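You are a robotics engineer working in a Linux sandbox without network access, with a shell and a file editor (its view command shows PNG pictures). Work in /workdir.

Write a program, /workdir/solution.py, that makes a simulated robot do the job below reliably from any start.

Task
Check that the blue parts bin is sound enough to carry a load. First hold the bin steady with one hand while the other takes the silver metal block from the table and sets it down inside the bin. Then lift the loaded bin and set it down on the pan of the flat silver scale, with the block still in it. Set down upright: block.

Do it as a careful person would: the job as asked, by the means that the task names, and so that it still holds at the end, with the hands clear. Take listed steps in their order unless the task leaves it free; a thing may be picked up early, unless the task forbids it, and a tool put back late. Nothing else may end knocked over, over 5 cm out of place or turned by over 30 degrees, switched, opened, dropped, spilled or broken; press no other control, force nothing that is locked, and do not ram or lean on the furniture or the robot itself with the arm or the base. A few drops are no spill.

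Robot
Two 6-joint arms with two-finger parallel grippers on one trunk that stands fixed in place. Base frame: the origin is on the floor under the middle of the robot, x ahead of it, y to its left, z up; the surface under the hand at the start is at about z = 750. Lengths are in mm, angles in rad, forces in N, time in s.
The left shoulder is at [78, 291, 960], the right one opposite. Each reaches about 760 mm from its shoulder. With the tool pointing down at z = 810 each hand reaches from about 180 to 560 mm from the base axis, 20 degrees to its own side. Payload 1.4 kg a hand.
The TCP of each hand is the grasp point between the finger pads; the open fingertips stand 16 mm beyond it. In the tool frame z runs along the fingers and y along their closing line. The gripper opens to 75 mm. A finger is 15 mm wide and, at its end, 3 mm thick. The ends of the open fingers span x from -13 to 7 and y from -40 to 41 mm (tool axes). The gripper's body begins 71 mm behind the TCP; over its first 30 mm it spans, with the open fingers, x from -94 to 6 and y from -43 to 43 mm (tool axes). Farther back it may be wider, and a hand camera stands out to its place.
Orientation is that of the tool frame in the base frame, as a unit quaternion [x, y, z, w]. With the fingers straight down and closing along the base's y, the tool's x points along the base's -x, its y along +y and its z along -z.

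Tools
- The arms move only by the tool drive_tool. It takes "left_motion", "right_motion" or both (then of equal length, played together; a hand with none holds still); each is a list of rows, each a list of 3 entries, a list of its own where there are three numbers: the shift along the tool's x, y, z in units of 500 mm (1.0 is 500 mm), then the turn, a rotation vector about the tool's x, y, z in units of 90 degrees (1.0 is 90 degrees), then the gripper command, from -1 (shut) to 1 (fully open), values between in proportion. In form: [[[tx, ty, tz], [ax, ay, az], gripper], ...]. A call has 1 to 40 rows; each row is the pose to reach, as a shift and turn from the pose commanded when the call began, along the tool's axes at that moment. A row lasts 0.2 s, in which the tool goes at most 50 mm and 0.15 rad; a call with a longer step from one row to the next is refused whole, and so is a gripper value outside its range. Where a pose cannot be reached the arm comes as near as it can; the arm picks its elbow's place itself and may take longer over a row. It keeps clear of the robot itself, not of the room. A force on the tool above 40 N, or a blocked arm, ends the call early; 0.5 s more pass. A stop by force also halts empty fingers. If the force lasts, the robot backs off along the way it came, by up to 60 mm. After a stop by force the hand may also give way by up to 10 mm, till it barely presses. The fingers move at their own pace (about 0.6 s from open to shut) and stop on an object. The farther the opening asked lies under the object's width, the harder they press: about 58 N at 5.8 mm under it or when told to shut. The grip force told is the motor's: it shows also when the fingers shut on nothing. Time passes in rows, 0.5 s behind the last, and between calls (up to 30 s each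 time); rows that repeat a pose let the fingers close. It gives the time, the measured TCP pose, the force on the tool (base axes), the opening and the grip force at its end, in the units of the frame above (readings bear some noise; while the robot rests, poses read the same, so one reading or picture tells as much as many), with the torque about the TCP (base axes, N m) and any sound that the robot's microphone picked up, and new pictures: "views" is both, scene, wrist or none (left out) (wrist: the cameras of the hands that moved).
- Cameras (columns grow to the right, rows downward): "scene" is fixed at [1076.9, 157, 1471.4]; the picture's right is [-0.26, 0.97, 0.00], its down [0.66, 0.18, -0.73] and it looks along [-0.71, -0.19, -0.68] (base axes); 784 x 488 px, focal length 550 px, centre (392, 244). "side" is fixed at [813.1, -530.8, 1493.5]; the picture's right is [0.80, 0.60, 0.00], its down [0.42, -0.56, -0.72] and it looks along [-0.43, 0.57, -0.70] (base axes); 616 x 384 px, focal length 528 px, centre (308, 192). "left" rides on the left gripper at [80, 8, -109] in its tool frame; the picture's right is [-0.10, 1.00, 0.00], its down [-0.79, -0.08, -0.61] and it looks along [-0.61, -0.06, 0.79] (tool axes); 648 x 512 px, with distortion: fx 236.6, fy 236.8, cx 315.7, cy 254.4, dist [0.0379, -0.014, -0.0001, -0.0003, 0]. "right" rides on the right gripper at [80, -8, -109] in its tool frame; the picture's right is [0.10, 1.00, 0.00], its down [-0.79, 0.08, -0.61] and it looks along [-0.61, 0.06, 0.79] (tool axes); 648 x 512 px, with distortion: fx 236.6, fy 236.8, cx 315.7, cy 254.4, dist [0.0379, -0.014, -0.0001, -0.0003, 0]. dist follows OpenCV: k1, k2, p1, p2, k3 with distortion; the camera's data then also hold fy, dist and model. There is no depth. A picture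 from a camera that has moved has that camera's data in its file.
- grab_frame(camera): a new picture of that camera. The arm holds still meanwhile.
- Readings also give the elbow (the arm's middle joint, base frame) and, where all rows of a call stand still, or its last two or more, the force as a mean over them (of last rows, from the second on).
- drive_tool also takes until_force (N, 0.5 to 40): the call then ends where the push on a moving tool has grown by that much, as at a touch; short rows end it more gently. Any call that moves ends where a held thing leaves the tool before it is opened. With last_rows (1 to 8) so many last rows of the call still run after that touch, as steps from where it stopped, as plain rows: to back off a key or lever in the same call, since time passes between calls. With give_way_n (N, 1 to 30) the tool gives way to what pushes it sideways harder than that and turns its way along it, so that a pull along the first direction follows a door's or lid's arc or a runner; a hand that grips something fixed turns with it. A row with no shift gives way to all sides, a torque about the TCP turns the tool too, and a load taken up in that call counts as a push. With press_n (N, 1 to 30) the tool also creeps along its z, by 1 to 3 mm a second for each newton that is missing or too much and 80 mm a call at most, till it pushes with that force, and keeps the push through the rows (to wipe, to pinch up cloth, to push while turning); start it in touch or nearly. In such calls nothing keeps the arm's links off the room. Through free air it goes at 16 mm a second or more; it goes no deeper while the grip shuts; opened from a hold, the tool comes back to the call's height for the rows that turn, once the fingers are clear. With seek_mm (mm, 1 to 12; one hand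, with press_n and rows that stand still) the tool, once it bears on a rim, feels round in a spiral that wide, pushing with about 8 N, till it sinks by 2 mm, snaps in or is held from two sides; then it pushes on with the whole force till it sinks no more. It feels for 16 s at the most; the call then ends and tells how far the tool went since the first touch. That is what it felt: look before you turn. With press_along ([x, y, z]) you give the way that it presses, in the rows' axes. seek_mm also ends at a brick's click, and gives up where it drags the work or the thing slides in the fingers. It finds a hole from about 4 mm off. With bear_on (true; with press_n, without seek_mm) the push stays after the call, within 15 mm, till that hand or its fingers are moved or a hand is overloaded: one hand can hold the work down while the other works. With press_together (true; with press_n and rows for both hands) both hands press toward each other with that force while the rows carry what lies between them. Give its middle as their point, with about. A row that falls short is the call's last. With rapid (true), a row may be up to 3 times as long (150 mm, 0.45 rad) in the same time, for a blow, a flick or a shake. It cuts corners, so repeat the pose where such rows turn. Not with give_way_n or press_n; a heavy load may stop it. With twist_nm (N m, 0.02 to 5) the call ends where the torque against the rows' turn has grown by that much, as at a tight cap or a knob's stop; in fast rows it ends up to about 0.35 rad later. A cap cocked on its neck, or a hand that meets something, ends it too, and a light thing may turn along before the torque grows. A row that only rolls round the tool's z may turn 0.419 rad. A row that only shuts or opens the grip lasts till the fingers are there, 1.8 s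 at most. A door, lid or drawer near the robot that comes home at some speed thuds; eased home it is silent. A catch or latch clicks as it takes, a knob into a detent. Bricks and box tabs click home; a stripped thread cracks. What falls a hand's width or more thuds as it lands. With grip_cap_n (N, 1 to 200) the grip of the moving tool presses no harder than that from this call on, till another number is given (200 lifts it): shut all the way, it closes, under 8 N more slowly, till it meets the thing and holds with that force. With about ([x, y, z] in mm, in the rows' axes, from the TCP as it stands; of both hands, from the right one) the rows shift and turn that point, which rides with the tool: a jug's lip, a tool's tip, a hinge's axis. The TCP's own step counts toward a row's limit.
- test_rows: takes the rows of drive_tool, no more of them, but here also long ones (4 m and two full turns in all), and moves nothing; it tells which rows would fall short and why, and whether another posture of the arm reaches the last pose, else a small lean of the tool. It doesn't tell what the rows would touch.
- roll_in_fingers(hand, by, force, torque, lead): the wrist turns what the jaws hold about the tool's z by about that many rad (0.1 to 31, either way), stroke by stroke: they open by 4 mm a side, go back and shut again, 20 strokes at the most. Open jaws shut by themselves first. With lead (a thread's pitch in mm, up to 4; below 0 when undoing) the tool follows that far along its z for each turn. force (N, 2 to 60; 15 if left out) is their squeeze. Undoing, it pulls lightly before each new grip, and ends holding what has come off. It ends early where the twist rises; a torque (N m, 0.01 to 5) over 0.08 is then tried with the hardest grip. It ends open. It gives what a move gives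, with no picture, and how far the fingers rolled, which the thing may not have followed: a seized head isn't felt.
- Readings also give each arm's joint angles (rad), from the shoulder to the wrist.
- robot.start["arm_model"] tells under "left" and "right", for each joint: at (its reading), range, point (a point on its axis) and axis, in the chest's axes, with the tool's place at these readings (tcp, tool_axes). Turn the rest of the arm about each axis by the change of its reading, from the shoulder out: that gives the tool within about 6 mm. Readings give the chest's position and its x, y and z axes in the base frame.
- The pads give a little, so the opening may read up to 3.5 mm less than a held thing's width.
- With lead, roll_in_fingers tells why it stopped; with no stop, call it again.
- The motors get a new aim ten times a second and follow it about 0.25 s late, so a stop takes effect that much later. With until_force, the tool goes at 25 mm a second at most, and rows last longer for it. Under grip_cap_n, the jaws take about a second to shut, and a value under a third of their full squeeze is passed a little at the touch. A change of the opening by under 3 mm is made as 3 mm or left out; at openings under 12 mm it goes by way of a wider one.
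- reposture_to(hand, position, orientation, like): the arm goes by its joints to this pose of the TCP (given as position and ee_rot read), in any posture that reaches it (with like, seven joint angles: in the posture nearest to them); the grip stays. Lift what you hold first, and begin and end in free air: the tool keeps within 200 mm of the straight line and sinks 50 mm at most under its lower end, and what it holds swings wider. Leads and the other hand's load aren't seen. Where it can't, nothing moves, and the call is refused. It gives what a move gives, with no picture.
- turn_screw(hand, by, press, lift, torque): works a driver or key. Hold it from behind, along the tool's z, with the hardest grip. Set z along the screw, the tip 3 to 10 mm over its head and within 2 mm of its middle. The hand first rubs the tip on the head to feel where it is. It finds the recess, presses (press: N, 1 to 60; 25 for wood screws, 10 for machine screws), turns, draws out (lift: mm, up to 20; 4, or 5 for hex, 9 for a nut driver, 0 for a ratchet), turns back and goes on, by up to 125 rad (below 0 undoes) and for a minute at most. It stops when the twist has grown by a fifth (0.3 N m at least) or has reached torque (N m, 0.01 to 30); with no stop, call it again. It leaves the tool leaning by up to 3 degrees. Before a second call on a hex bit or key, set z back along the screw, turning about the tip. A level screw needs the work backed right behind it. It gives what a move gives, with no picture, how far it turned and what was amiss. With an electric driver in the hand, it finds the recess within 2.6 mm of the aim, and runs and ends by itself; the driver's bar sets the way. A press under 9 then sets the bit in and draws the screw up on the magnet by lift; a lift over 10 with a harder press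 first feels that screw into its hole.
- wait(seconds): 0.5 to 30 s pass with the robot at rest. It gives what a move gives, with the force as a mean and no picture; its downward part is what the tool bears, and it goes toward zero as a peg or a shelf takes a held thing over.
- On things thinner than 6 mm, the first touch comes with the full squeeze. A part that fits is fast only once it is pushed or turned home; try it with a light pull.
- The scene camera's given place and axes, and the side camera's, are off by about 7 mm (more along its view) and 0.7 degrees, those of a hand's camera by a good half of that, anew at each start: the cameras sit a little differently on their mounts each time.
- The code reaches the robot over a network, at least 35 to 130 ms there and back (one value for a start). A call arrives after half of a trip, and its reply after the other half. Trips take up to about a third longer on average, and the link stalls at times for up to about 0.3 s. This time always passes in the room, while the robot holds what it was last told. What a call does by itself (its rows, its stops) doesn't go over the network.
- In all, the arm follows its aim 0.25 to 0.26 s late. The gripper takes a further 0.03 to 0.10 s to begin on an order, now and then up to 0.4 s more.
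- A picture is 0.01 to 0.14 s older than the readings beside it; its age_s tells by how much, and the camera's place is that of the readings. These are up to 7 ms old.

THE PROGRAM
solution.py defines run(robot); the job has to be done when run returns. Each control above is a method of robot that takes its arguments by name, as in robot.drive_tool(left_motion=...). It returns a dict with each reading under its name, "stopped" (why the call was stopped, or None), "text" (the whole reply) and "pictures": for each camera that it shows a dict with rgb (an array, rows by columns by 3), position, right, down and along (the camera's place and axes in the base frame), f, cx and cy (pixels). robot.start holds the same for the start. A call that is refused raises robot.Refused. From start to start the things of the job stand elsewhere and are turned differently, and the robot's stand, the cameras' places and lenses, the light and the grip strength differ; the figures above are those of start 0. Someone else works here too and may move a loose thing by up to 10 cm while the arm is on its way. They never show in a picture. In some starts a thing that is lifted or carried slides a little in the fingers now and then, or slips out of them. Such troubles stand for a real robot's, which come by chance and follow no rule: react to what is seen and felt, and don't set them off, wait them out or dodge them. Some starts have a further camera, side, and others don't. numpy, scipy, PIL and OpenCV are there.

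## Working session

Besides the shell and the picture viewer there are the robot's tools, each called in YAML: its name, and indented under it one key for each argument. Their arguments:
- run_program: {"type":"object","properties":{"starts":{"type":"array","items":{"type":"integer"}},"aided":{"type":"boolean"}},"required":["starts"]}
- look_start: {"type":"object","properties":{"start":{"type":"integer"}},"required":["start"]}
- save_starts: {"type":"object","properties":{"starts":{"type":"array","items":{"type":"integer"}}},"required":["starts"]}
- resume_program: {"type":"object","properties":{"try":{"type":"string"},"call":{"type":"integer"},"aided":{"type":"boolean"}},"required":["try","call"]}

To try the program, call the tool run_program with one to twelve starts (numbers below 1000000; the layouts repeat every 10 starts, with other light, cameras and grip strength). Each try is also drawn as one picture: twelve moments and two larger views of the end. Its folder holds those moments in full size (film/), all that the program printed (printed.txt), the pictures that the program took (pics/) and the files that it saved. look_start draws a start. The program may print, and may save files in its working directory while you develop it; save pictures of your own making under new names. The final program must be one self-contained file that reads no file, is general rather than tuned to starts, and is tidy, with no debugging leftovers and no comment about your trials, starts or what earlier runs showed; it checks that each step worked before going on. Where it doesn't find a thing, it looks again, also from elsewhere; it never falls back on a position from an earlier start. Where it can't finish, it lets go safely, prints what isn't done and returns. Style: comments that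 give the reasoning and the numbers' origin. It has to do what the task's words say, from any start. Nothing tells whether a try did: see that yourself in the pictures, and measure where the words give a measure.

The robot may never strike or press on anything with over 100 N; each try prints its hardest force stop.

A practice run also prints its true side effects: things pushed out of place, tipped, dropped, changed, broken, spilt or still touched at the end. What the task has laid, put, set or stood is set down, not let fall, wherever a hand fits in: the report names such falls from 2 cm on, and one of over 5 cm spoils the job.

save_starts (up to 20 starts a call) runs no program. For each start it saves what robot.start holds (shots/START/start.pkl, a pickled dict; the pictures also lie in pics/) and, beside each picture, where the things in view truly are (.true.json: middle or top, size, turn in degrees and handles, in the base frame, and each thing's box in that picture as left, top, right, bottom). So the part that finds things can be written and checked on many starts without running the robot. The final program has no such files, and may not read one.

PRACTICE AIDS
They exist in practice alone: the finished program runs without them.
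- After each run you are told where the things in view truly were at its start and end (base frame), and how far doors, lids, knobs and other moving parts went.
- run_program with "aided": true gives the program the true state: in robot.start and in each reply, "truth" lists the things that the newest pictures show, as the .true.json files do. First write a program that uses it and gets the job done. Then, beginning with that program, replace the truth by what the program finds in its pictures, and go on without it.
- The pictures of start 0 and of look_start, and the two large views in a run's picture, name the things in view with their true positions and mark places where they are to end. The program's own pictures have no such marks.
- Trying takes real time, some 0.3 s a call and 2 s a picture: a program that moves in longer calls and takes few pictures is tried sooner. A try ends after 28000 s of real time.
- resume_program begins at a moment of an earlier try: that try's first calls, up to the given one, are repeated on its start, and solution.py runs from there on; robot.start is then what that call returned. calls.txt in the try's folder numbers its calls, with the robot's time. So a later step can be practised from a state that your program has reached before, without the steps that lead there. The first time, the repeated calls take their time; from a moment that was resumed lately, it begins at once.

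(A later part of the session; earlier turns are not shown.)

View /workdir/runs/061_start171/film.png

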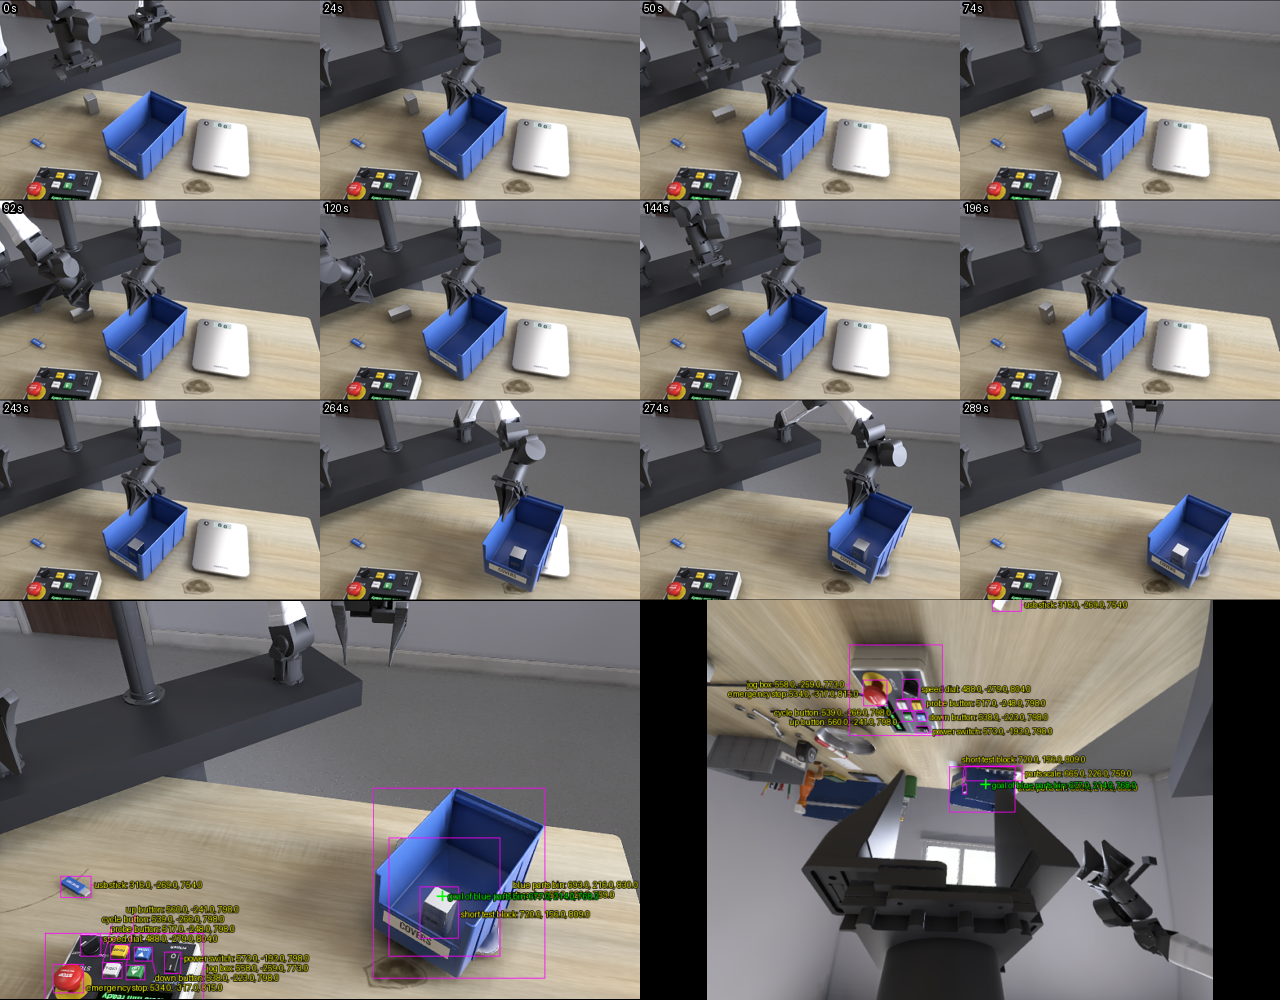

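View /workdir/runs/061_start175/film.png

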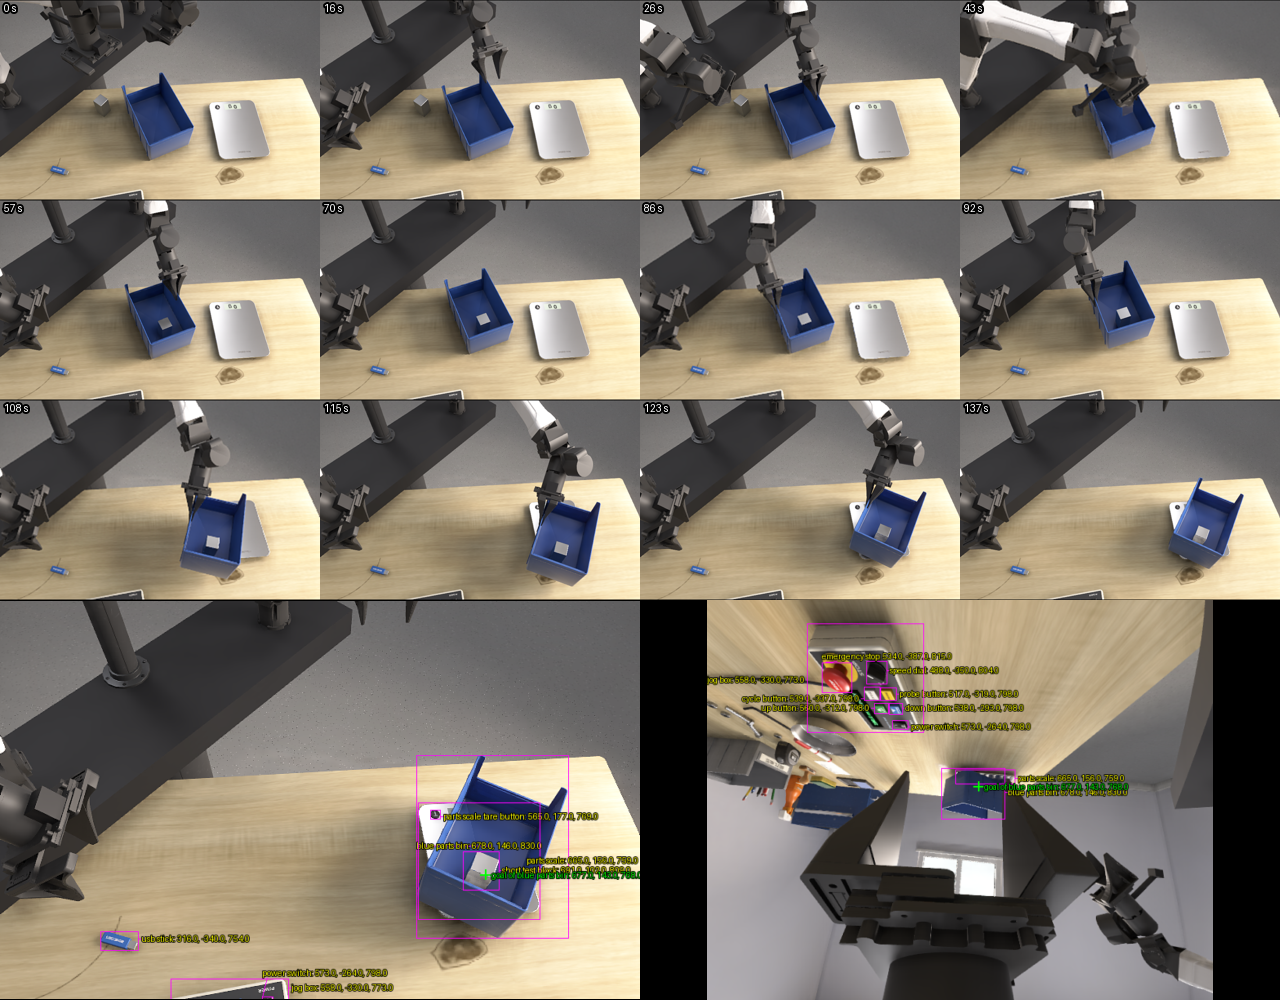

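run_program:
  starts: [180,181,182,183,184,185,186,187,188,189]

```text
start 180: the program ran to its end; ended at 113 s after 102 calls; force stops 0; side effects: none; picture: runs/062_start180/film.png
truly, at the start (base frame, mm): blue parts bin middle [491.0, -40.0, 812.0], turned -103.0 degrees; short test block middle [273.0, -115.0, 787.0], turned 56.0 degrees; cover bin top [491.0, -40.0, 754.0], turned -103.0 degrees; parts scale pan top [677.0, 143.0, 768.0], turned -135.0 degrees; usb stick middle [316.0, -340.0, 754.0], turned -65.0 degrees; parts scale tare button middle [565.0, 177.0, 769.0], slid to -0.0 (shut 0.0, open 2.0); speed dial middle [488.0, -350.0, 804.0], turned to 70.0 degrees (shut 0.0, open 70.0); probe button middle [517.0, -319.0, 798.0], slid to -0.0 (shut 0.0, open 3.0); down button middle [538.0, -293.0, 798.0], slid to -0.0 (shut 0.0, open 3.0); power switch middle [573.0, -264.0, 798.0], turned to 20.0 degrees (shut 0.0, open 20.0); cycle button middle [539.0, -337.0, 798.0], slid to -0.0 (shut 0.0, open 3.0); up button middle [560.0, -312.0, 798.0], slid to -0.0 (shut 0.0, open 3.0)
truly, at the end (base frame, mm): blue parts bin middle [681.0, 139.0, 830.0], turned -44.0 degrees; short test block middle [692.0, 129.0, 809.0], turned 104.0 degrees; cover bin top [681.0, 139.0, 772.0], turned -44.0 degrees; parts scale pan top [677.0, 143.0, 768.0], turned -135.0 degrees; usb stick middle [316.0, -340.0, 754.0], turned -65.0 degrees; speed dial middle [488.0, -350.0, 804.0], turned to 70.0 degrees (shut 0.0, open 70.0); probe button middle [517.0, -319.0, 798.0], slid to -0.0 (shut 0.0, open 3.0); emergency stop middle [534.0, -387.0, 815.0], slid to 0.0 (shut 0.0, open 7.0); down button middle [538.0, -293.0, 798.0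], slid to -0.0 (shut 0.0, open 3.0); cycle button middle [539.0, -337.0, 798.0], slid to -0.0 (shut 0.0, open 3.0); up button middle [560.0, -312.0, 798.0], slid to -0.0 (shut 0.0, open 3.0); jog box middle [558.0, -330.0, 773.0], turned -129.0 degrees; power switch middle [573.0, -264.0, 798.0], turned to 20.0 degrees (shut 0.0, open 20.0); parts scale tare button middle [565.0, 177.0, 769.0], slid to -0.0 (shut 0.0, open 2.0); parts scale middle [665.0, 156.0, 759.0], turned -135.0 degrees
truly, parts that move: parts scale tare button slides from 0 (shut) to 2 (open) mm: -0 at the start, -0 to -0 on the way, -0 at the end; speed dial turns from 0 (shut) to 70 (open) degrees: 70 at the start, 70 to 70 on the way, 70 at the end; probe button slides from 0 (shut) to 3 (open) mm: -0 at the start, -0 to -0 on the way, -0 at the end; down button slides from 0 (shut) to 3 (open) mm: -0 at the start, -0 to -0 on the way, -0 at the end; power switch turns from 0 (shut) to 20 (open) degrees: 20 at the start, 20 to 20 on the way, 20 at the end; cycle button slides from 0 (shut) to 3 (open) mm: -0 at the start, -0 to -0 on the way, -0 at the end; up button slides from 0 (shut) to 3 (open) mm: -0 at the start, -0 to -0 on the way, -0 at the end; emergency stop slides from 0 (shut) to 7 (open) mm: 0 at the start, 0 to 0 on the way, 0 at the end
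Done: the bin stands on the scale's pan with the block upright in it.

start 181: the program ran to its end; ended at 150 s after 142 calls; force stops 0; side effects: none; picture: runs/062_start181/film.png
truly, at the start (base frame, mm): blue parts bin middle [523.0, 33.0, 812.0], turned 21.0 degrees; short test block middle [269.0, -54.0, 787.0], turned -87.0 degrees; cover bin top [523.0, 33.0, 754.0], turned 21.0 degrees; parts scale pan top [677.0, 214.0, 768.0], turned -135.0 degrees; usb stick middle [316.0, -269.0, 754.0], turned -65.0 degrees; speed dial middle [488.0, -279.0, 804.0], turned to 70.0 degrees (shut 0.0, open 70.0); parts scale tare button middle [565.0, 248.0, 769.0], slid to -0.0 (shut 0.0, open 2.0); probe button middle [517.0, -248.0, 798.0], slid to -0.0 (shut 0.0, open 3.0); down button middle [538.0, -223.0, 798.0], slid to -0.0 (shut 0.0, open 3.0); power switch middle [573.0, -193.0, 798.0], turned to 20.0 degrees (shut 0.0, open 20.0); cycle button middle [539.0, -266.0, 798.0], slid to -0.0 (shut 0.0, open 3.0); up button middle [560.0, -241.0, 798.0], slid to -0.0 (shut 0.0, open 3.0); jog box middle [558.0, -259.0, 773.0], turned -129.0 degrees; emergency stop middle [534.0, -317.0, 815.0], slid to 0.0 (shut 0.0, open 7.0); parts scale middle [665.0, 226.0, 759.0], turned -135.0 degrees
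truly, at the end (base frame, mm): blue parts bin middle [679.0, 209.0, 830.0], turned 137.0 degrees; short test block middle [708.0, 275.0, 809.0], turned 5.0 degrees; cover bin top [679.0, 209.0, 772.0], turned 137.0 degrees; parts scale pan top [677.0, 214.0, 768.0], turned -135.0 degrees; usb stick middle [316.0, -269.0, 754.0], turned -65.0 degrees; speed dial middle [488.0, -279.0, 804.0], turned to 70.0 degrees (shut 0.0, open 70.0); emergency stop middle [534.0, -317.0, 815.0], slid to 0.0 (shut 0.0, open 7.0); probe button middle [517.0, -248.0, 798.0], slid to -0.0 (shut 0.0, open 3.0); cycle button middle [539.0, -266.0, 798.0], slid to -0.0 (shut 0.0, open 3.0); down button middle [538.0, -223.0, 798.0], slid to -0.0 (shut 0.0, open 3.0); up button middle [560.0, -241.0, 798.0], slid to -0.0 (shut 0.0, open 3.0); jog box middle [558.0, -259.0, 773.0], turned -129.0 degrees; parts scale tare button middle [565.0, 248.0, 769.0], slid to -0.0 (shut 0.0, open 2.0); power switch middle [573.0, -193.0, 798.0], turned to 20.0 degrees (shut 0.0, open 20.0); parts scale middle [665.0, 226.0, 759.0], turned -135.0 degrees
truly, parts that move: speed dial turns from 0 (shut) to 70 (open) degrees: 70 at the start, 70 to 70 on the way, 70 at the end; parts scale tare button slides from 0 (shut) to 2 (open) mm: -0 at the start, -0 to -0 on the way, -0 at the end; probe button slides from 0 (shut) to 3 (open) mm: -0 at the start, -0 to -0 on the way, -0 at the end; down button slides from 0 (shut) to 3 (open) mm: -0 at the start, -0 to -0 on the way, -0 at the end; power switch turns from 0 (shut) to 20 (open) degrees: 20 at the start, 20 to 20 on the way, 20 at the end; cycle button slides from 0 (shut) to 3 (open) mm: -0 at the start, -0 to -0 on the way, -0 at the end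; up button slides from 0 (shut) to 3 (open) mm: -0 at the start, -0 to -0 on the way, -0 at the end; emergency stop slides from 0 (shut) to 7 (open) mm: 0 at the start, 0 to 0 on the way, 0 at the end
Trouble: the bin is not where it was.
Done: the bin stands on the scale's pan with the block upright in it.

start 182: the program ran to its end; ended at 133 s after 124 calls; force stops 0; side effects: none; picture: runs/062_start182/film.png
truly, at the start (base frame, mm): blue parts bin middle [557.0, -27.0, 812.0], turned 28.0 degrees; short test block middle [474.0, -175.0, 787.0], turned -11.0 degrees; cover bin top [557.0, -27.0, 754.0], turned 28.0 degrees; parts scale pan top [713.0, 107.0, 768.0], turned -135.0 degrees; usb stick middle [352.0, -375.0, 754.0], turned -65.0 degrees; parts scale tare button middle [600.0, 142.0, 769.0], slid to -0.0 (shut 0.0, open 2.0); speed dial middle [523.0, -385.0, 804.0], turned to 70.0 degrees (shut 0.0, open 70.0); probe button middle [552.0, -354.0, 798.0], slid to -0.0 (shut 0.0, open 3.0); down button middle [573.0, -329.0, 798.0], slid to -0.0 (shut 0.0, open 3.0); power switch middle [608.0, -300.0, 798.0], turned to 20.0 degrees (shut 0.0, open 20.0); cycle button middle [575.0, -373.0, 798.0], slid to -0.0 (shut 0.0, open 3.0); up button middle [595.0, -347.0, 798.0], slid to -0.0 (shut 0.0, open 3.0); emergency stop middle [569.0, -423.0, 815.0], slid to 0.0 (shut 0.0, open 7.0); jog box middle [593.0, -366.0, 773.0], turned -129.0 degrees; parts scale middle [700.0, 120.0, 759.0], turned -135.0 degrees
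truly, at the end (base frame, mm): blue parts bin middle [713.0, 89.0, 830.0], turned 125.0 degrees; short test block middle [748.0, 117.0, 809.0], turned 125.0 degrees; usb stick middle [352.0, -375.0, 754.0], turned -65.0 degrees; speed dial middle [523.0, -385.0, 804.0], turned to 70.0 degrees (shut 0.0, open 70.0); probe button middle [552.0, -354.0, 798.0], slid to -0.0 (shut 0.0, open 3.0); down button middle [573.0, -329.0, 798.0], slid to -0.0 (shut 0.0, open 3.0); emergency stop middle [569.0, -423.0, 815.0], slid to 0.0 (shut 0.0, open 7.0); cycle button middle [575.0, -373.0, 798.0], slid to -0.0 (shut 0.0, open 3.0); up button middle [595.0, -347.0, 798.0], slid to -0.0 (shut 0.0, open 3.0); power switch middle [608.0, -300.0, 798.0], turned to 20.0 degrees (shut 0.0, open 20.0); jog box middle [593.0, -366.0, 773.0], turned -129.0 degrees; parts scale tare button middle [600.0, 142.0, 769.0], slid to -0.0 (shut 0.0, open 2.0)
truly, parts that move: parts scale tare button slides from 0 (shut) to 2 (open) mm: -0 at the start, -0 to -0 on the way, -0 at the end; speed dial turns from 0 (shut) to 70 (open) degrees: 70 at the start, 70 to 70 on the way, 70 at the end; probe button slides from 0 (shut) to 3 (open) mm: -0 at the start, -0 to -0 on the way, -0 at the end; down button slides from 0 (shut) to 3 (open) mm: -0 at the start, -0 to -0 on the way, -0 at the end; power switch turns from 0 (shut) to 20 (open) degrees: 20 at the start, 20 to 20 on the way, 20 at the end; cycle button slides from 0 (shut) to 3 (open) mm: -0 at the start, -0 to -0 on the way, -0 at the end; up button slides from 0 (shut) to 3 (open) mm: -0 at the start, -0 to -0 on the way, -0 at the end; emergency stop slides from 0 (shut) to 7 (open) mm: 0 at the start, 0 to 0 on the way,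 0 at the end
Done: the bin stands on the scale's pan with the block upright in it.

start 183: the program ran to its end; ended at 156 s after 147 calls; force stops 0; side effects: none; picture: runs/062_start183/film.png
truly, at the start (base frame, mm): blue parts bin middle [413.0, -61.0, 812.0], turned -160.0 degrees; short test block middle [228.0, -272.0, 787.0], turned 118.0 degrees; cover bin top [413.0, -61.0, 754.0], turned -160.0 degrees; parts scale pan top [677.0, 72.0, 768.0], turned -135.0 degrees; usb stick middle [316.0, -411.0, 754.0], turned -65.0 degrees; parts scale tare button middle [565.0, 107.0, 769.0], slid to -0.0 (shut 0.0, open 2.0); down button middle [538.0, -364.0, 798.0], slid to -0.0 (shut 0.0, open 3.0); probe button middle [517.0, -390.0, 798.0], slid to -0.0 (shut 0.0, open 3.0); speed dial middle [488.0, -421.0, 804.0], turned to 70.0 degrees (shut 0.0, open 70.0); power switch middle [573.0, -335.0, 798.0], turned to 20.0 degrees (shut 0.0, open 20.0); up button middle [560.0, -382.0, 798.0], slid to -0.0 (shut 0.0, open 3.0); cycle button middle [539.0, -408.0, 798.0], slid to -0.0 (shut 0.0, open 3.0); jog box middle [558.0, -401.0, 773.0], turned -129.0 degrees; emergency stop middle [534.0, -458.0, 815.0], slid to 0.0 (shut 0.0, open 7.0); parts scale middle [665.0, 85.0, 759.0], turned -135.0 degrees
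truly, at the end (base frame, mm): blue parts bin middle [684.0, 70.0, 830.0], turned -168.0 degrees; short test block middle [712.0, 34.0, 809.0], turned -169.0 degrees; cover bin top [684.0, 70.0, 772.0], turned -168.0 degrees; parts scale pan top [677.0, 72.0, 768.0], turned -135.0 degrees; usb stick middle [316.0, -411.0, 754.0], turned -65.0 degrees; speed dial middle [488.0, -421.0, 804.0], turned to 70.0 degrees (shut 0.0, open 70.0); probe button middle [517.0, -390.0, 798.0], slid to -0.0 (shut 0.0, open 3.0); down button middle [538.0, -364.0, 798.0], slid to -0.0 (shut 0.0, open 3.0); cycle button middle [539.0, -408.0, 798.0], slid to -0.0 (shut 0.0, open 3.0); emergency stop middle [534.0, -458.0, 815.0], slid to 0.0 (shut 0.0, open 7.0); up button middle [560.0, -382.0, 798.0], slid to -0.0 (shut 0.0, open 3.0); power switch middle [573.0, -335.0, 798.0], turned to 20.0 degrees (shut 0.0, open 20.0); jog box middle [558.0, -401.0, 773.0], turned -129.0 degrees; parts scale tare button middle [565.0, 107.0, 769.0], slid to -0.0 (shut 0.0, open 2.0)
truly, parts that move: parts scale tare button slides from 0 (shut) to 2 (open) mm: -0 at the start, -0 to -0 on the way, -0 at the end; down button slides from 0 (shut) to 3 (open) mm: -0 at the start, -0 to -0 on the way, -0 at the end; probe button slides from 0 (shut) to 3 (open) mm: -0 at the start, -0 to -0 on the way, -0 at the end; speed dial turns from 0 (shut) to 70 (open) degrees: 70 at the start, 70 to 70 on the way, 70 at the end; power switch turns from 0 (shut) to 20 (open) degrees: 20 at the start, 20 to 20 on the way, 20 at the end; up button slides from 0 (shut) to 3 (open) mm: -0 at the start, -0 to -0 on the way, -0 at the end; cycle button slides from 0 (shut) to 3 (open) mm: -0 at the start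, -0 to -0 on the way, -0 at the end; emergency stop slides from 0 (shut) to 7 (open) mm: 0 at the start, 0 to 0 on the way, 0 at the end
Trouble: it slipped out of the left hand.
Done: the bin stands on the scale's pan with the block upright in it.

start 184: the program ran to its end; ended at 135 s after 127 calls; force stops 0; side effects: none; picture: runs/062_start184/film.png
truly, at the start (base frame, mm): blue parts bin middle [491.0, -57.0, 812.0], turned 77.0 degrees; short test block middle [359.0, -187.0, 787.0], turned -56.0 degrees; cover bin top [491.0, -57.0, 754.0], turned 77.0 degrees; parts scale pan top [677.0, 143.0, 768.0], turned -135.0 degrees; usb stick middle [316.0, -340.0, 754.0], turned -65.0 degrees; parts scale tare button middle [565.0, 177.0, 769.0], slid to -0.0 (shut 0.0, open 2.0); speed dial middle [488.0, -350.0, 804.0], turned to 70.0 degrees (shut 0.0, open 70.0); probe button middle [517.0, -319.0, 798.0], slid to -0.0 (shut 0.0, open 3.0); down button middle [538.0, -293.0, 798.0], slid to -0.0 (shut 0.0, open 3.0); power switch middle [573.0, -264.0, 798.0], turned to 20.0 degrees (shut 0.0, open 20.0); cycle button middle [539.0, -337.0, 798.0], slid to -0.0 (shut 0.0, open 3.0); up button middle [560.0, -312.0, 798.0], slid to -0.0 (shut 0.0, open 3.0); emergency stop middle [534.0, -387.0, 815.0], slid to 0.0 (shut 0.0, open 7.0); jog box middle [558.0, -330.0, 773.0], turned -129.0 degrees; parts scale middle [665.0, 156.0, 759.0], turned -135.0 degrees
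truly, at the end (base frame, mm): blue parts bin middle [686.0, 129.0, 830.0], turned 134.0 degrees; short test block middle [713.0, 160.0, 809.0], turned 29.0 degrees; cover bin top [686.0, 129.0, 772.0], turned 134.0 degrees; usb stick middle [316.0, -340.0, 754.0], turned -65.0 degrees; speed dial middle [488.0, -350.0, 804.0], turned to 70.0 degrees (shut 0.0, open 70.0); probe button middle [517.0, -319.0, 798.0], slid to -0.0 (shut 0.0, open 3.0); emergency stop middle [534.0, -387.0, 815.0], slid to 0.0 (shut 0.0, open 7.0); down button middle [538.0, -293.0, 798.0], slid to -0.0 (shut 0.0, open 3.0); cycle button middle [539.0, -337.0, 798.0], slid to -0.0 (shut 0.0, open 3.0); up button middle [560.0, -312.0, 798.0], slid to -0.0 (shut 0.0, open 3.0); jog box middle [558.0, -330.0, 773.0], turned -129.0 degrees; power switch middle [573.0, -264.0, 798.0], turned to 20.0 degrees (shut 0.0, open 20.0); parts scale tare button middle [565.0, 177.0, 769.0], slid to -0.0 (shut 0.0, open 2.0); parts scale middle [665.0, 156.0, 759.0], turned -135.0 degrees
truly, parts that move: parts scale tare button slides from 0 (shut) to 2 (open) mm: -0 at the start, -0 to -0 on the way, -0 at the end; speed dial turns from 0 (shut) to 70 (open) degrees: 70 at the start, 70 to 70 on the way, 70 at the end; probe button slides from 0 (shut) to 3 (open) mm: -0 at the start, -0 to -0 on the way, -0 at the end; down button slides from 0 (shut) to 3 (open) mm: -0 at the start, -0 to -0 on the way, -0 at the end; power switch turns from 0 (shut) to 20 (open) degrees: 20 at the start, 20 to 20 on the way, 20 at the end; cycle button slides from 0 (shut) to 3 (open) mm: -0 at the start, -0 to -0 on the way, -0 at the end; up button slides from 0 (shut) to 3 (open) mm: -0 at the start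, -0 to -0 on the way, -0 at the end; emergency stop slides from 0 (shut) to 7 (open) mm: 0 at the start, 0 to 0 on the way, 0 at the end
Trouble: it slipped out of the left hand.
Done: the bin stands on the scale's pan with the block upright in it.

start 185: the program ran to its end; ended at 126 s after 118 calls; force stops 0; side effects: none; picture: runs/062_start185/film.png
truly, at the start (base frame, mm): blue parts bin middle [438.0, -13.0, 812.0], turned -115.0 degrees; short test block middle [259.0, -96.0, 787.0], turned -86.0 degrees; cover bin top [438.0, -13.0, 754.0], turned -115.0 degrees; parts scale pan top [677.0, 143.0, 768.0], turned -135.0 degrees; usb stick middle [316.0, -340.0, 754.0], turned -65.0 degrees; speed dial middle [488.0, -350.0, 804.0], turned to 70.0 degrees (shut 0.0, open 70.0); probe button middle [517.0, -319.0, 798.0], slid to -0.0 (shut 0.0, open 3.0); down button middle [538.0, -293.0, 798.0], slid to -0.0 (shut 0.0, open 3.0); power switch middle [573.0, -264.0, 798.0], turned to 20.0 degrees (shut 0.0, open 20.0); cycle button middle [539.0, -337.0, 798.0], slid to -0.0 (shut 0.0, open 3.0); up button middle [560.0, -311.0, 798.0], slid to -0.0 (shut 0.0, open 3.0); jog box middle [558.0, -330.0, 773.0], turned -129.0 degrees; emergency stop middle [534.0, -387.0, 815.0], slid to 0.0 (shut 0.0, open 7.0); parts scale tare button middle [565.0, 178.0, 769.0], slid to -0.0 (shut 0.0, open 2.0)
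truly, at the end (base frame, mm): blue parts bin middle [689.0, 134.0, 830.0], turned -46.0 degrees; short test block middle [717.0, 165.0, 809.0], turned -46.0 degrees; cover bin top [689.0, 134.0, 772.0], turned -46.0 degrees; parts scale pan top [677.0, 143.0, 768.0], turned -135.0 degrees; usb stick middle [316.0, -340.0, 754.0], turned -65.0 degrees; speed dial middle [488.0, -350.0, 804.0], turned to 70.0 degrees (shut 0.0, open 70.0); probe button middle [517.0, -319.0, 798.0], slid to -0.0 (shut 0.0, open 3.0); emergency stop middle [534.0, -387.0, 815.0], slid to 0.0 (shut 0.0, open 7.0); down button middle [538.0, -293.0, 798.0], slid to -0.0 (shut 0.0, open 3.0); cycle button middle [539.0, -337.0, 798.0], slid to -0.0 (shut 0.0, open 3.0); up button middle [560.0, -311.0, 798.0], slid to -0.0 (shut 0.0, open 3.0); jog box middle [558.0, -330.0, 773.0], turned -129.0 degrees; power switch middle [573.0, -264.0, 798.0], turned to 20.0 degrees (shut 0.0, open 20.0); parts scale tare button middle [565.0, 178.0, 769.0], slid to -0.0 (shut 0.0, open 2.0); parts scale middle [665.0, 156.0, 759.0], turned -135.0 degrees
truly, parts that move: speed dial turns from 0 (shut) to 70 (open) degrees: 70 at the start, 70 to 70 on the way, 70 at the end; probe button slides from 0 (shut) to 3 (open) mm: -0 at the start, -0 to -0 on the way, -0 at the end; down button slides from 0 (shut) to 3 (open) mm: -0 at the start, -0 to -0 on the way, -0 at the end; power switch turns from 0 (shut) to 20 (open) degrees: 20 at the start, 20 to 20 on the way, 20 at the end; cycle button slides from 0 (shut) to 3 (open) mm: -0 at the start, -0 to -0 on the way, -0 at the end; up button slides from 0 (shut) to 3 (open) mm: -0 at the start, -0 to -0 on the way, -0 at the end; emergency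 stop slides from 0 (shut) to 7 (open) mm: 0 at the start, 0 to 0 on the way, 0 at the end; parts scale tare button slides from 0 (shut) to 2 (open) mm: -0 at the start, -0 to -0 on the way, -0 at the end
Done: the bin stands on the scale's pan with the block upright in it.

start 186: the program ran to its end; ended at 134 s after 126 calls; force stops 0; side effects: none; picture: runs/062_start186/film.png
truly, at the start (base frame, mm): blue parts bin middle [467.0, 5.0, 812.0], turned 36.0 degrees; short test block middle [269.0, -102.0, 787.0], turned -166.0 degrees; cover bin top [467.0, 5.0, 754.0], turned 36.0 degrees; parts scale pan top [677.0, 143.0, 768.0], turned -135.0 degrees; parts scale tare button middle [565.0, 178.0, 769.0], slid to -0.0 (shut 0.0, open 2.0); usb stick middle [316.0, -340.0, 754.0], turned -65.0 degrees; speed dial middle [488.0, -350.0, 804.0], turned to 70.0 degrees (shut 0.0, open 70.0); down button middle [538.0, -293.0, 798.0], slid to -0.0 (shut 0.0, open 3.0); probe button middle [517.0, -319.0, 798.0], slid to -0.0 (shut 0.0, open 3.0); power switch middle [573.0, -264.0, 798.0], turned to 20.0 degrees (shut 0.0, open 20.0); up button middle [560.0, -311.0, 798.0], slid to -0.0 (shut 0.0, open 3.0); cycle button middle [539.0, -337.0, 798.0], slid to -0.0 (shut 0.0, open 3.0); parts scale middle [665.0, 156.0, 759.0], turned -135.0 degrees; jog box middle [558.0, -330.0, 773.0], turned -129.0 degrees
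truly, at the end (base frame, mm): blue parts bin middle [681.0, 134.0, 830.0], turned 138.0 degrees; short test block middle [723.0, 160.0, 809.0], turned -148.0 degrees; usb stick middle [316.0, -340.0, 754.0], turned -65.0 degrees; speed dial middle [488.0, -350.0, 804.0], turned to 70.0 degrees (shut 0.0, open 70.0); probe button middle [517.0, -319.0, 798.0], slid to -0.0 (shut 0.0, open 3.0); emergency stop middle [534.0, -387.0, 815.0], slid to 0.0 (shut 0.0, open 7.0); down button middle [538.0, -293.0, 798.0], slid to -0.0 (shut 0.0, open 3.0); cycle button middle [539.0, -337.0, 798.0], slid to -0.0 (shut 0.0, open 3.0); up button middle [560.0, -311.0, 798.0], slid to -0.0 (shut 0.0, open 3.0); jog box middle [558.0, -330.0, 773.0], turned -129.0 degrees; power switch middle [573.0, -264.0, 798.0], turned to 20.0 degrees (shut 0.0, open 20.0); parts scale tare button middle [565.0, 178.0, 769.0], slid to -0.0 (shut 0.0, open 2.0)
truly, parts that move: parts scale tare button slides from 0 (shut) to 2 (open) mm: -0 at the start, -0 to -0 on the way, -0 at the end; speed dial turns from 0 (shut) to 70 (open) degrees: 70 at the start, 70 to 70 on the way, 70 at the end; down button slides from 0 (shut) to 3 (open) mm: -0 at the start, -0 to -0 on the way, -0 at the end; probe button slides from 0 (shut) to 3 (open) mm: -0 at the start, -0 to -0 on the way, -0 at the end; power switch turns from 0 (shut) to 20 (open) degrees: 20 at the start, 20 to 20 on the way, 20 at the end; up button slides from 0 (shut) to 3 (open) mm: -0 at the start, -0 to -0 on the way, -0 at the end; cycle button slides from 0 (shut) to 3 (open) mm: -0 at the start, -0 to -0 on the way, -0 at the end; emergency stop slides from 0 (shut) to 7 (open) mm: 0 at the start, 0 to 0 on the way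, 0 at the end
Done: the bin stands on the scale's pan with the block upright in it.

start 187: the program ran to its end; ended at 146 s after 139 calls; force stops 0; side effects: none; picture: runs/062_start187/film.png
truly, at the start (base frame, mm): blue parts bin middle [440.0, -71.0, 812.0], turned -97.0 degrees; short test block middle [486.0, -202.0, 787.0], turned 49.0 degrees; cover bin top [440.0, -71.0, 754.0], turned -97.0 degrees; parts scale pan top [578.0, 180.0, 768.0], turned -90.0 degrees; parts scale tare button middle [474.0, 125.0, 769.0], slid to -0.0 (shut 0.0, open 2.0); parts scale middle [560.0, 180.0, 759.0], turned -90.0 degrees
truly, at the end (base frame, mm): blue parts bin middle [573.0, 181.0, 830.0], turned -139.0 degrees; short test block middle [599.0, 145.0, 809.0], turned -35.0 degrees; cover bin top [573.0, 181.0, 772.0], turned -139.0 degrees; parts scale pan top [578.0, 180.0, 768.0], turned -90.0 degrees; parts scale tare button middle [474.0, 125.0, 769.0], slid to -0.0 (shut 0.0, open 2.0); parts scale middle [560.0, 180.0, 759.0], turned -90.0 degrees; usb stick middle [664.0, -417.0, 754.0], turned -20.0 degrees
truly, parts that move: parts scale tare button slides from 0 (shut) to 2 (open) mm: -0 at the start, -0 to -0 on the way, -0 at the end; power switch turns from 0 (shut) to 20 (open) degrees: 20 at the start, 20 to 20 on the way, 20 at the end; down button slides from 0 (shut) to 3 (open) mm: -0 at the start, -0 to -0 on the way, -0 at the end; up button slides from 0 (shut) to 3 (open) mm: -0 at the start, -0 to -0 on the way, -0 at the end; probe button slides from 0 (shut) to 3 (open) mm: -0 at the start, -0 to -0 on the way, -0 at the end; cycle button slides from 0 (shut) to 3 (open) mm: -0 at the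 start, -0 to -0 on the way, -0 at the end; speed dial turns from 0 (shut) to 70 (open) degrees: 70 at the start, 70 to 70 on the way, 70 at the end; emergency stop slides from 0 (shut) to 7 (open) mm: 0 at the start, 0 to 0 on the way, 0 at the end
Trouble: the bin is not where it was.
Done: the bin stands on the scale's pan with the block upright in it.

start 188: the program ran to its end; ended at 133 s after 118 calls; force stops 0; side effects: none; picture: runs/062_start188/film.png
truly, at the start (base frame, mm): blue parts bin middle [445.0, -28.0, 812.0], turned -158.0 degrees; short test block middle [316.0, -151.0, 787.0], turned -83.0 degrees; cover bin top [445.0, -28.0, 754.0], turned -158.0 degrees; parts scale pan top [713.0, 107.0, 768.0], turned -135.0 degrees; usb stick middle [352.0, -375.0, 754.0], turned -65.0 degrees; parts scale tare button middle [600.0, 142.0, 769.0], slid to -0.0 (shut 0.0, open 2.0); speed dial middle [523.0, -385.0, 804.0], turned to 70.0 degrees (shut 0.0, open 70.0); probe button middle [552.0, -354.0, 798.0], slid to -0.0 (shut 0.0, open 3.0); down button middle [573.0, -329.0, 798.0], slid to -0.0 (shut 0.0, open 3.0); power switch middle [608.0, -300.0, 798.0], turned to 20.0 degrees (shut 0.0, open 20.0); cycle button middle [575.0, -373.0, 798.0], slid to -0.0 (shut 0.0, open 3.0); up button middle [595.0, -347.0, 798.0], slid to -0.0 (shut 0.0, open 3.0); jog box middle [593.0, -366.0, 773.0], turned -129.0 degrees; emergency stop middle [569.0, -423.0, 815.0], slid to 0.0 (shut 0.0, open 7.0)
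truly, at the end (base frame, mm): blue parts bin middle [729.0, 126.0, 830.0], turned -155.0 degrees; short test block middle [750.0, 112.0, 809.0], turned -155.0 degrees; cover bin top [729.0, 126.0, 772.0], turned -155.0 degrees; usb stick middle [352.0, -375.0, 754.0], turned -65.0 degrees; speed dial middle [523.0, -385.0, 804.0], turned to 70.0 degrees (shut 0.0, open 70.0); probe button middle [552.0, -354.0, 798.0], slid to -0.0 (shut 0.0, open 3.0); down button middle [573.0, -329.0, 798.0], slid to -0.0 (shut 0.0, open 3.0); cycle button middle [575.0, -373.0, 798.0], slid to -0.0 (shut 0.0, open 3.0); emergency stop middle [569.0, -423.0, 815.0], slid to 0.0 (shut 0.0, open 7.0); up button middle [595.0, -347.0, 798.0], slid to -0.0 (shut 0.0, open 3.0); power switch middle [608.0, -300.0, 798.0], turned to 20.0 degrees (shut 0.0, open 20.0); jog box middle [593.0, -366.0, 773.0], turned -129.0 degrees; parts scale tare button middle [600.0, 142.0, 769.0], slid to -0.0 (shut 0.0, open 2.0)
truly, parts that move: parts scale tare button slides from 0 (shut) to 2 (open) mm: -0 at the start, -0 to -0 on the way, -0 at the end; speed dial turns from 0 (shut) to 70 (open) degrees: 70 at the start, 70 to 70 on the way, 70 at the end; probe button slides from 0 (shut) to 3 (open) mm: -0 at the start, -0 to -0 on the way, -0 at the end; down button slides from 0 (shut) to 3 (open) mm: -0 at the start, -0 to -0 on the way, -0 at the end; power switch turns from 0 (shut) to 20 (open) degrees: 20 at the start, 20 to 20 on the way, 20 at the end; cycle button slides from 0 (shut) to 3 (open) mm: -0 at the start, -0 to -0 on the way, -0 at the end; up button slides from 0 (shut) to 3 (open) mm: -0 at the start, -0 to -0 on the way, -0 at the end; emergency stop slides from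 0 (shut) to 7 (open) mm: 0 at the start, 0 to 0 on the way, 0 at the end
Done: the bin stands on the scale's pan with the block upright in it.

start 189: the program ran to its end; ended at 112 s after 107 calls; force stops 0; side effects: none; picture: runs/062_start189/film.png
truly, at the start (base frame, mm): blue parts bin middle [474.0, 4.0, 812.0], turned -132.0 degrees; short test block middle [313.0, -159.0, 787.0], turned -174.0 degrees; cover bin top [474.0, 4.0, 754.0], turned -132.0 degrees; parts scale pan top [677.0, 143.0, 768.0], turned -135.0 degrees; usb stick middle [316.0, -340.0, 754.0], turned -65.0 degrees; speed dial middle [488.0, -350.0, 804.0], turned to 70.0 degrees (shut 0.0, open 70.0); probe button middle [517.0, -319.0, 798.0], slid to -0.0 (shut 0.0, open 3.0); down button middle [538.0, -293.0, 798.0], slid to -0.0 (shut 0.0, open 3.0); parts scale tare button middle [565.0, 178.0, 769.0], slid to -0.0 (shut 0.0, open 2.0); power switch middle [573.0, -264.0, 798.0], turned to 20.0 degrees (shut 0.0, open 20.0); cycle button middle [539.0, -337.0, 798.0], slid to -0.0 (shut 0.0, open 3.0); up button middle [560.0, -311.0, 798.0], slid to -0.0 (shut 0.0, open 3.0); jog box middle [558.0, -330.0, 773.0], turned -129.0 degrees; emergency stop middle [534.0, -387.0, 815.0], slid to 0.0 (shut 0.0, open 7.0); parts scale middle [665.0, 156.0, 759.0], turned -135.0 degrees
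truly, at the end (base frame, mm): blue parts bin middle [692.0, 147.0, 830.0], turned -164.0 degrees; short test block middle [707.0, 105.0, 809.0], turned 107.0 degrees; cover bin top [692.0, 147.0, 772.0], turned -164.0 degrees; parts scale pan top [677.0, 143.0, 768.0], turned -135.0 degrees; usb stick middle [316.0, -340.0, 754.0], turned -65.0 degrees; speed dial middle [488.0, -350.0, 804.0], turned to 70.0 degrees (shut 0.0, open 70.0); probe button middle [517.0, -319.0, 798.0], slid to -0.0 (shut 0.0, open 3.0); emergency stop middle [534.0, -387.0, 815.0], slid to 0.0 (shut 0.0, open 7.0); down button middle [538.0, -293.0, 798.0], slid to -0.0 (shut 0.0, open 3.0); cycle button middle [539.0, -337.0, 798.0], slid to -0.0 (shut 0.0, open 3.0); up button middle [560.0, -311.0, 798.0], slid to -0.0 (shut 0.0, open 3.0); power switch middle [573.0, -264.0, 798.0], turned to 20.0 degrees (shut 0.0, open 20.0); jog box middle [558.0, -330.0, 773.0], turned -129.0 degrees; parts scale tare button middle [565.0, 178.0, 769.0], slid to -0.0 (shut 0.0, open 2.0); parts scale middle [665.0, 156.0, 759.0], turned -135.0 degrees
truly, parts that move: speed dial turns from 0 (shut) to 70 (open) degrees: 70 at the start, 70 to 70 on the way, 70 at the end; probe button slides from 0 (shut) to 3 (open) mm: -0 at the start, -0 to -0 on the way, -0 at the end; down button slides from 0 (shut) to 3 (open) mm: -0 at the start, -0 to -0 on the way, -0 at the end; parts scale tare button slides from 0 (shut) to 2 (open) mm: -0 at the start, -0 to -0 on the way, -0 at the end; power switch turns from 0 (shut) to 20 (open) degrees: 20 at the start, 20 to 20 on the way, 20 at the end; cycle button slides from 0 (shut) to 3 (open) mm: -0 at the start, -0 to -0 on the way, -0 at the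 end; up button slides from 0 (shut) to 3 (open) mm: -0 at the start, -0 to -0 on the way, -0 at the end; emergency stop slides from 0 (shut) to 7 (open) mm: 0 at the start, 0 to 0 on the way, 0 at the end
Done: the bin stands on the scale's pan with the block upright in it.
```

View /workdir/runs/062_start183/film.png

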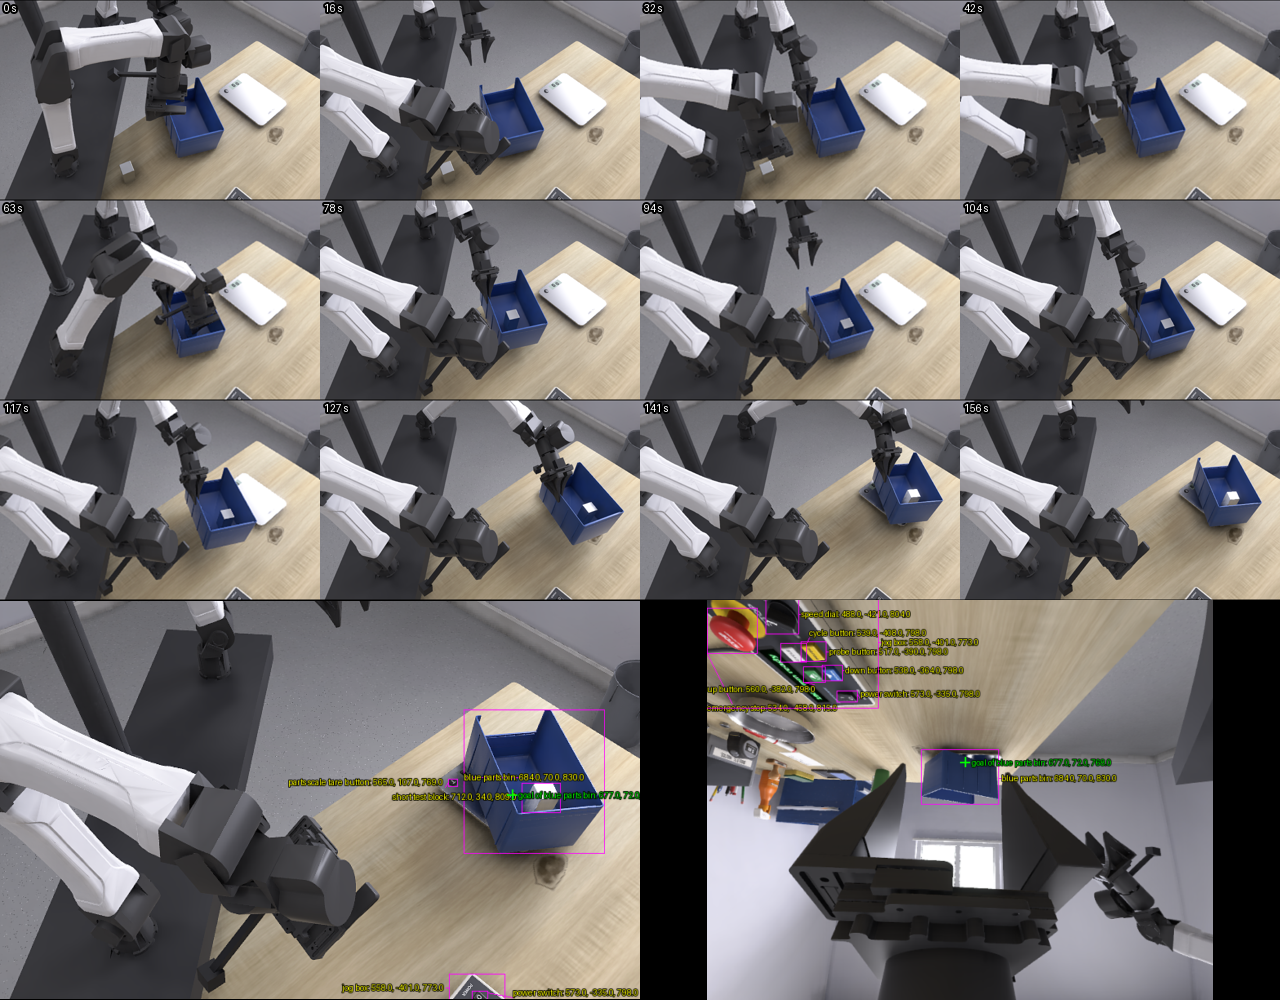

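View /workdir/runs/062_start184/film.png

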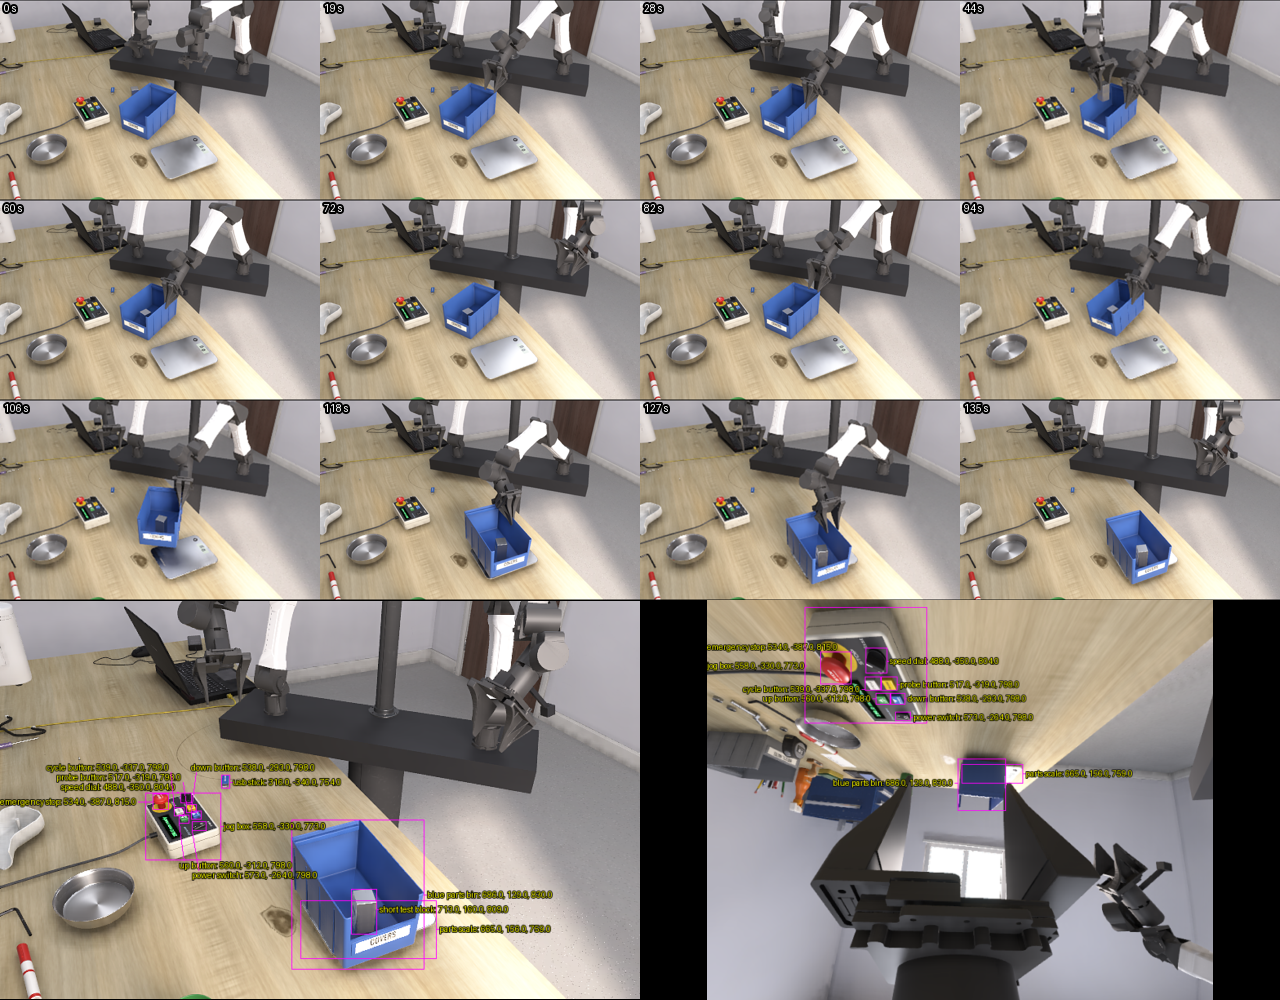

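```bash
cd /workdir && cmp solution.py final_g.py && echo same; for d in runs/061_* runs/062_*; do echo "$d: $(tr '\n' '|' < $d/printed.txt)"; done; grep -n -i -E "left the|slip|thud" runs/062_start183/calls.txt runs/062_start184/calls.txt | cut -c1-260 | head
```

```text
same
runs/061_start170: Trouble: it slipped out of the right hand.|Done: the bin stands on the scale's pan with the block upright in it.|
runs/061_start171: Trouble: it slipped out of the right hand.|Trouble: it slipped out of the right hand.|Trouble: it slipped out of the right hand.|Trouble: it slipped out of the right hand.|Done: the bin stands on the scale's pan with the block upright in it.|
runs/061_start172: Trouble: the bin is not where it was.|Done: the bin stands on the scale's pan with the block upright in it.|
runs/061_start173: Trouble: it slipped out of the right hand.|Done: the bin stands on the scale's pan with the block upright in it.|
runs/061_start174: Done: the bin stands on the scale's pan with the block upright in it.|
runs/061_start175: Trouble: it slipped out of the left hand.|Done: the bin stands on the scale's pan with the block upright in it.|
runs/061_start176: Trouble: it slipped out of the right hand.|Done: the bin stands on the scale's pan with the block upright in it.|
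runs/061_start177: Done: the bin stands on the scale's pan with the block upright in it.|
runs/061_start178: Done: the bin stands on the scale's pan with the block upright in it.|
runs/061_start179: Done: the bin stands on the scale's pan with the block upright in it.|
runs/062_start180: Done: the bin stands on the scale's pan with the block upright in it.|
runs/062_start181: Trouble: the bin is not where it was.|Done: the bin stands on the scale's pan with the block upright in it.|
runs/062_start182: Done: the bin stands on the scale's pan with the block upright in it.|
runs/062_start183: Trouble: it slipped out of the left hand.|Done: the bin stands on the scale's pan with the block upright in it.|
runs/062_start184: Trouble: it slipped out of the left hand.|Done: the bin stands on the scale's pan with the block upright in it.|
runs/062_start185: Done: the bin stands on the scale's pan with the block upright in it.|
runs/062_start186: Done: the bin stands on the scale's pan with the block upright in it.|
runs/062_start187: Trouble: the bin is not where it was.|Done: the bin stands on the scale's pan with the block upright in it.|
runs/062_start188: Done: the bin stands on the scale's pan with the block upright in it.|
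runs/062_start189: Done: the bin stands on the scale's pan with the block upright in it.|
```

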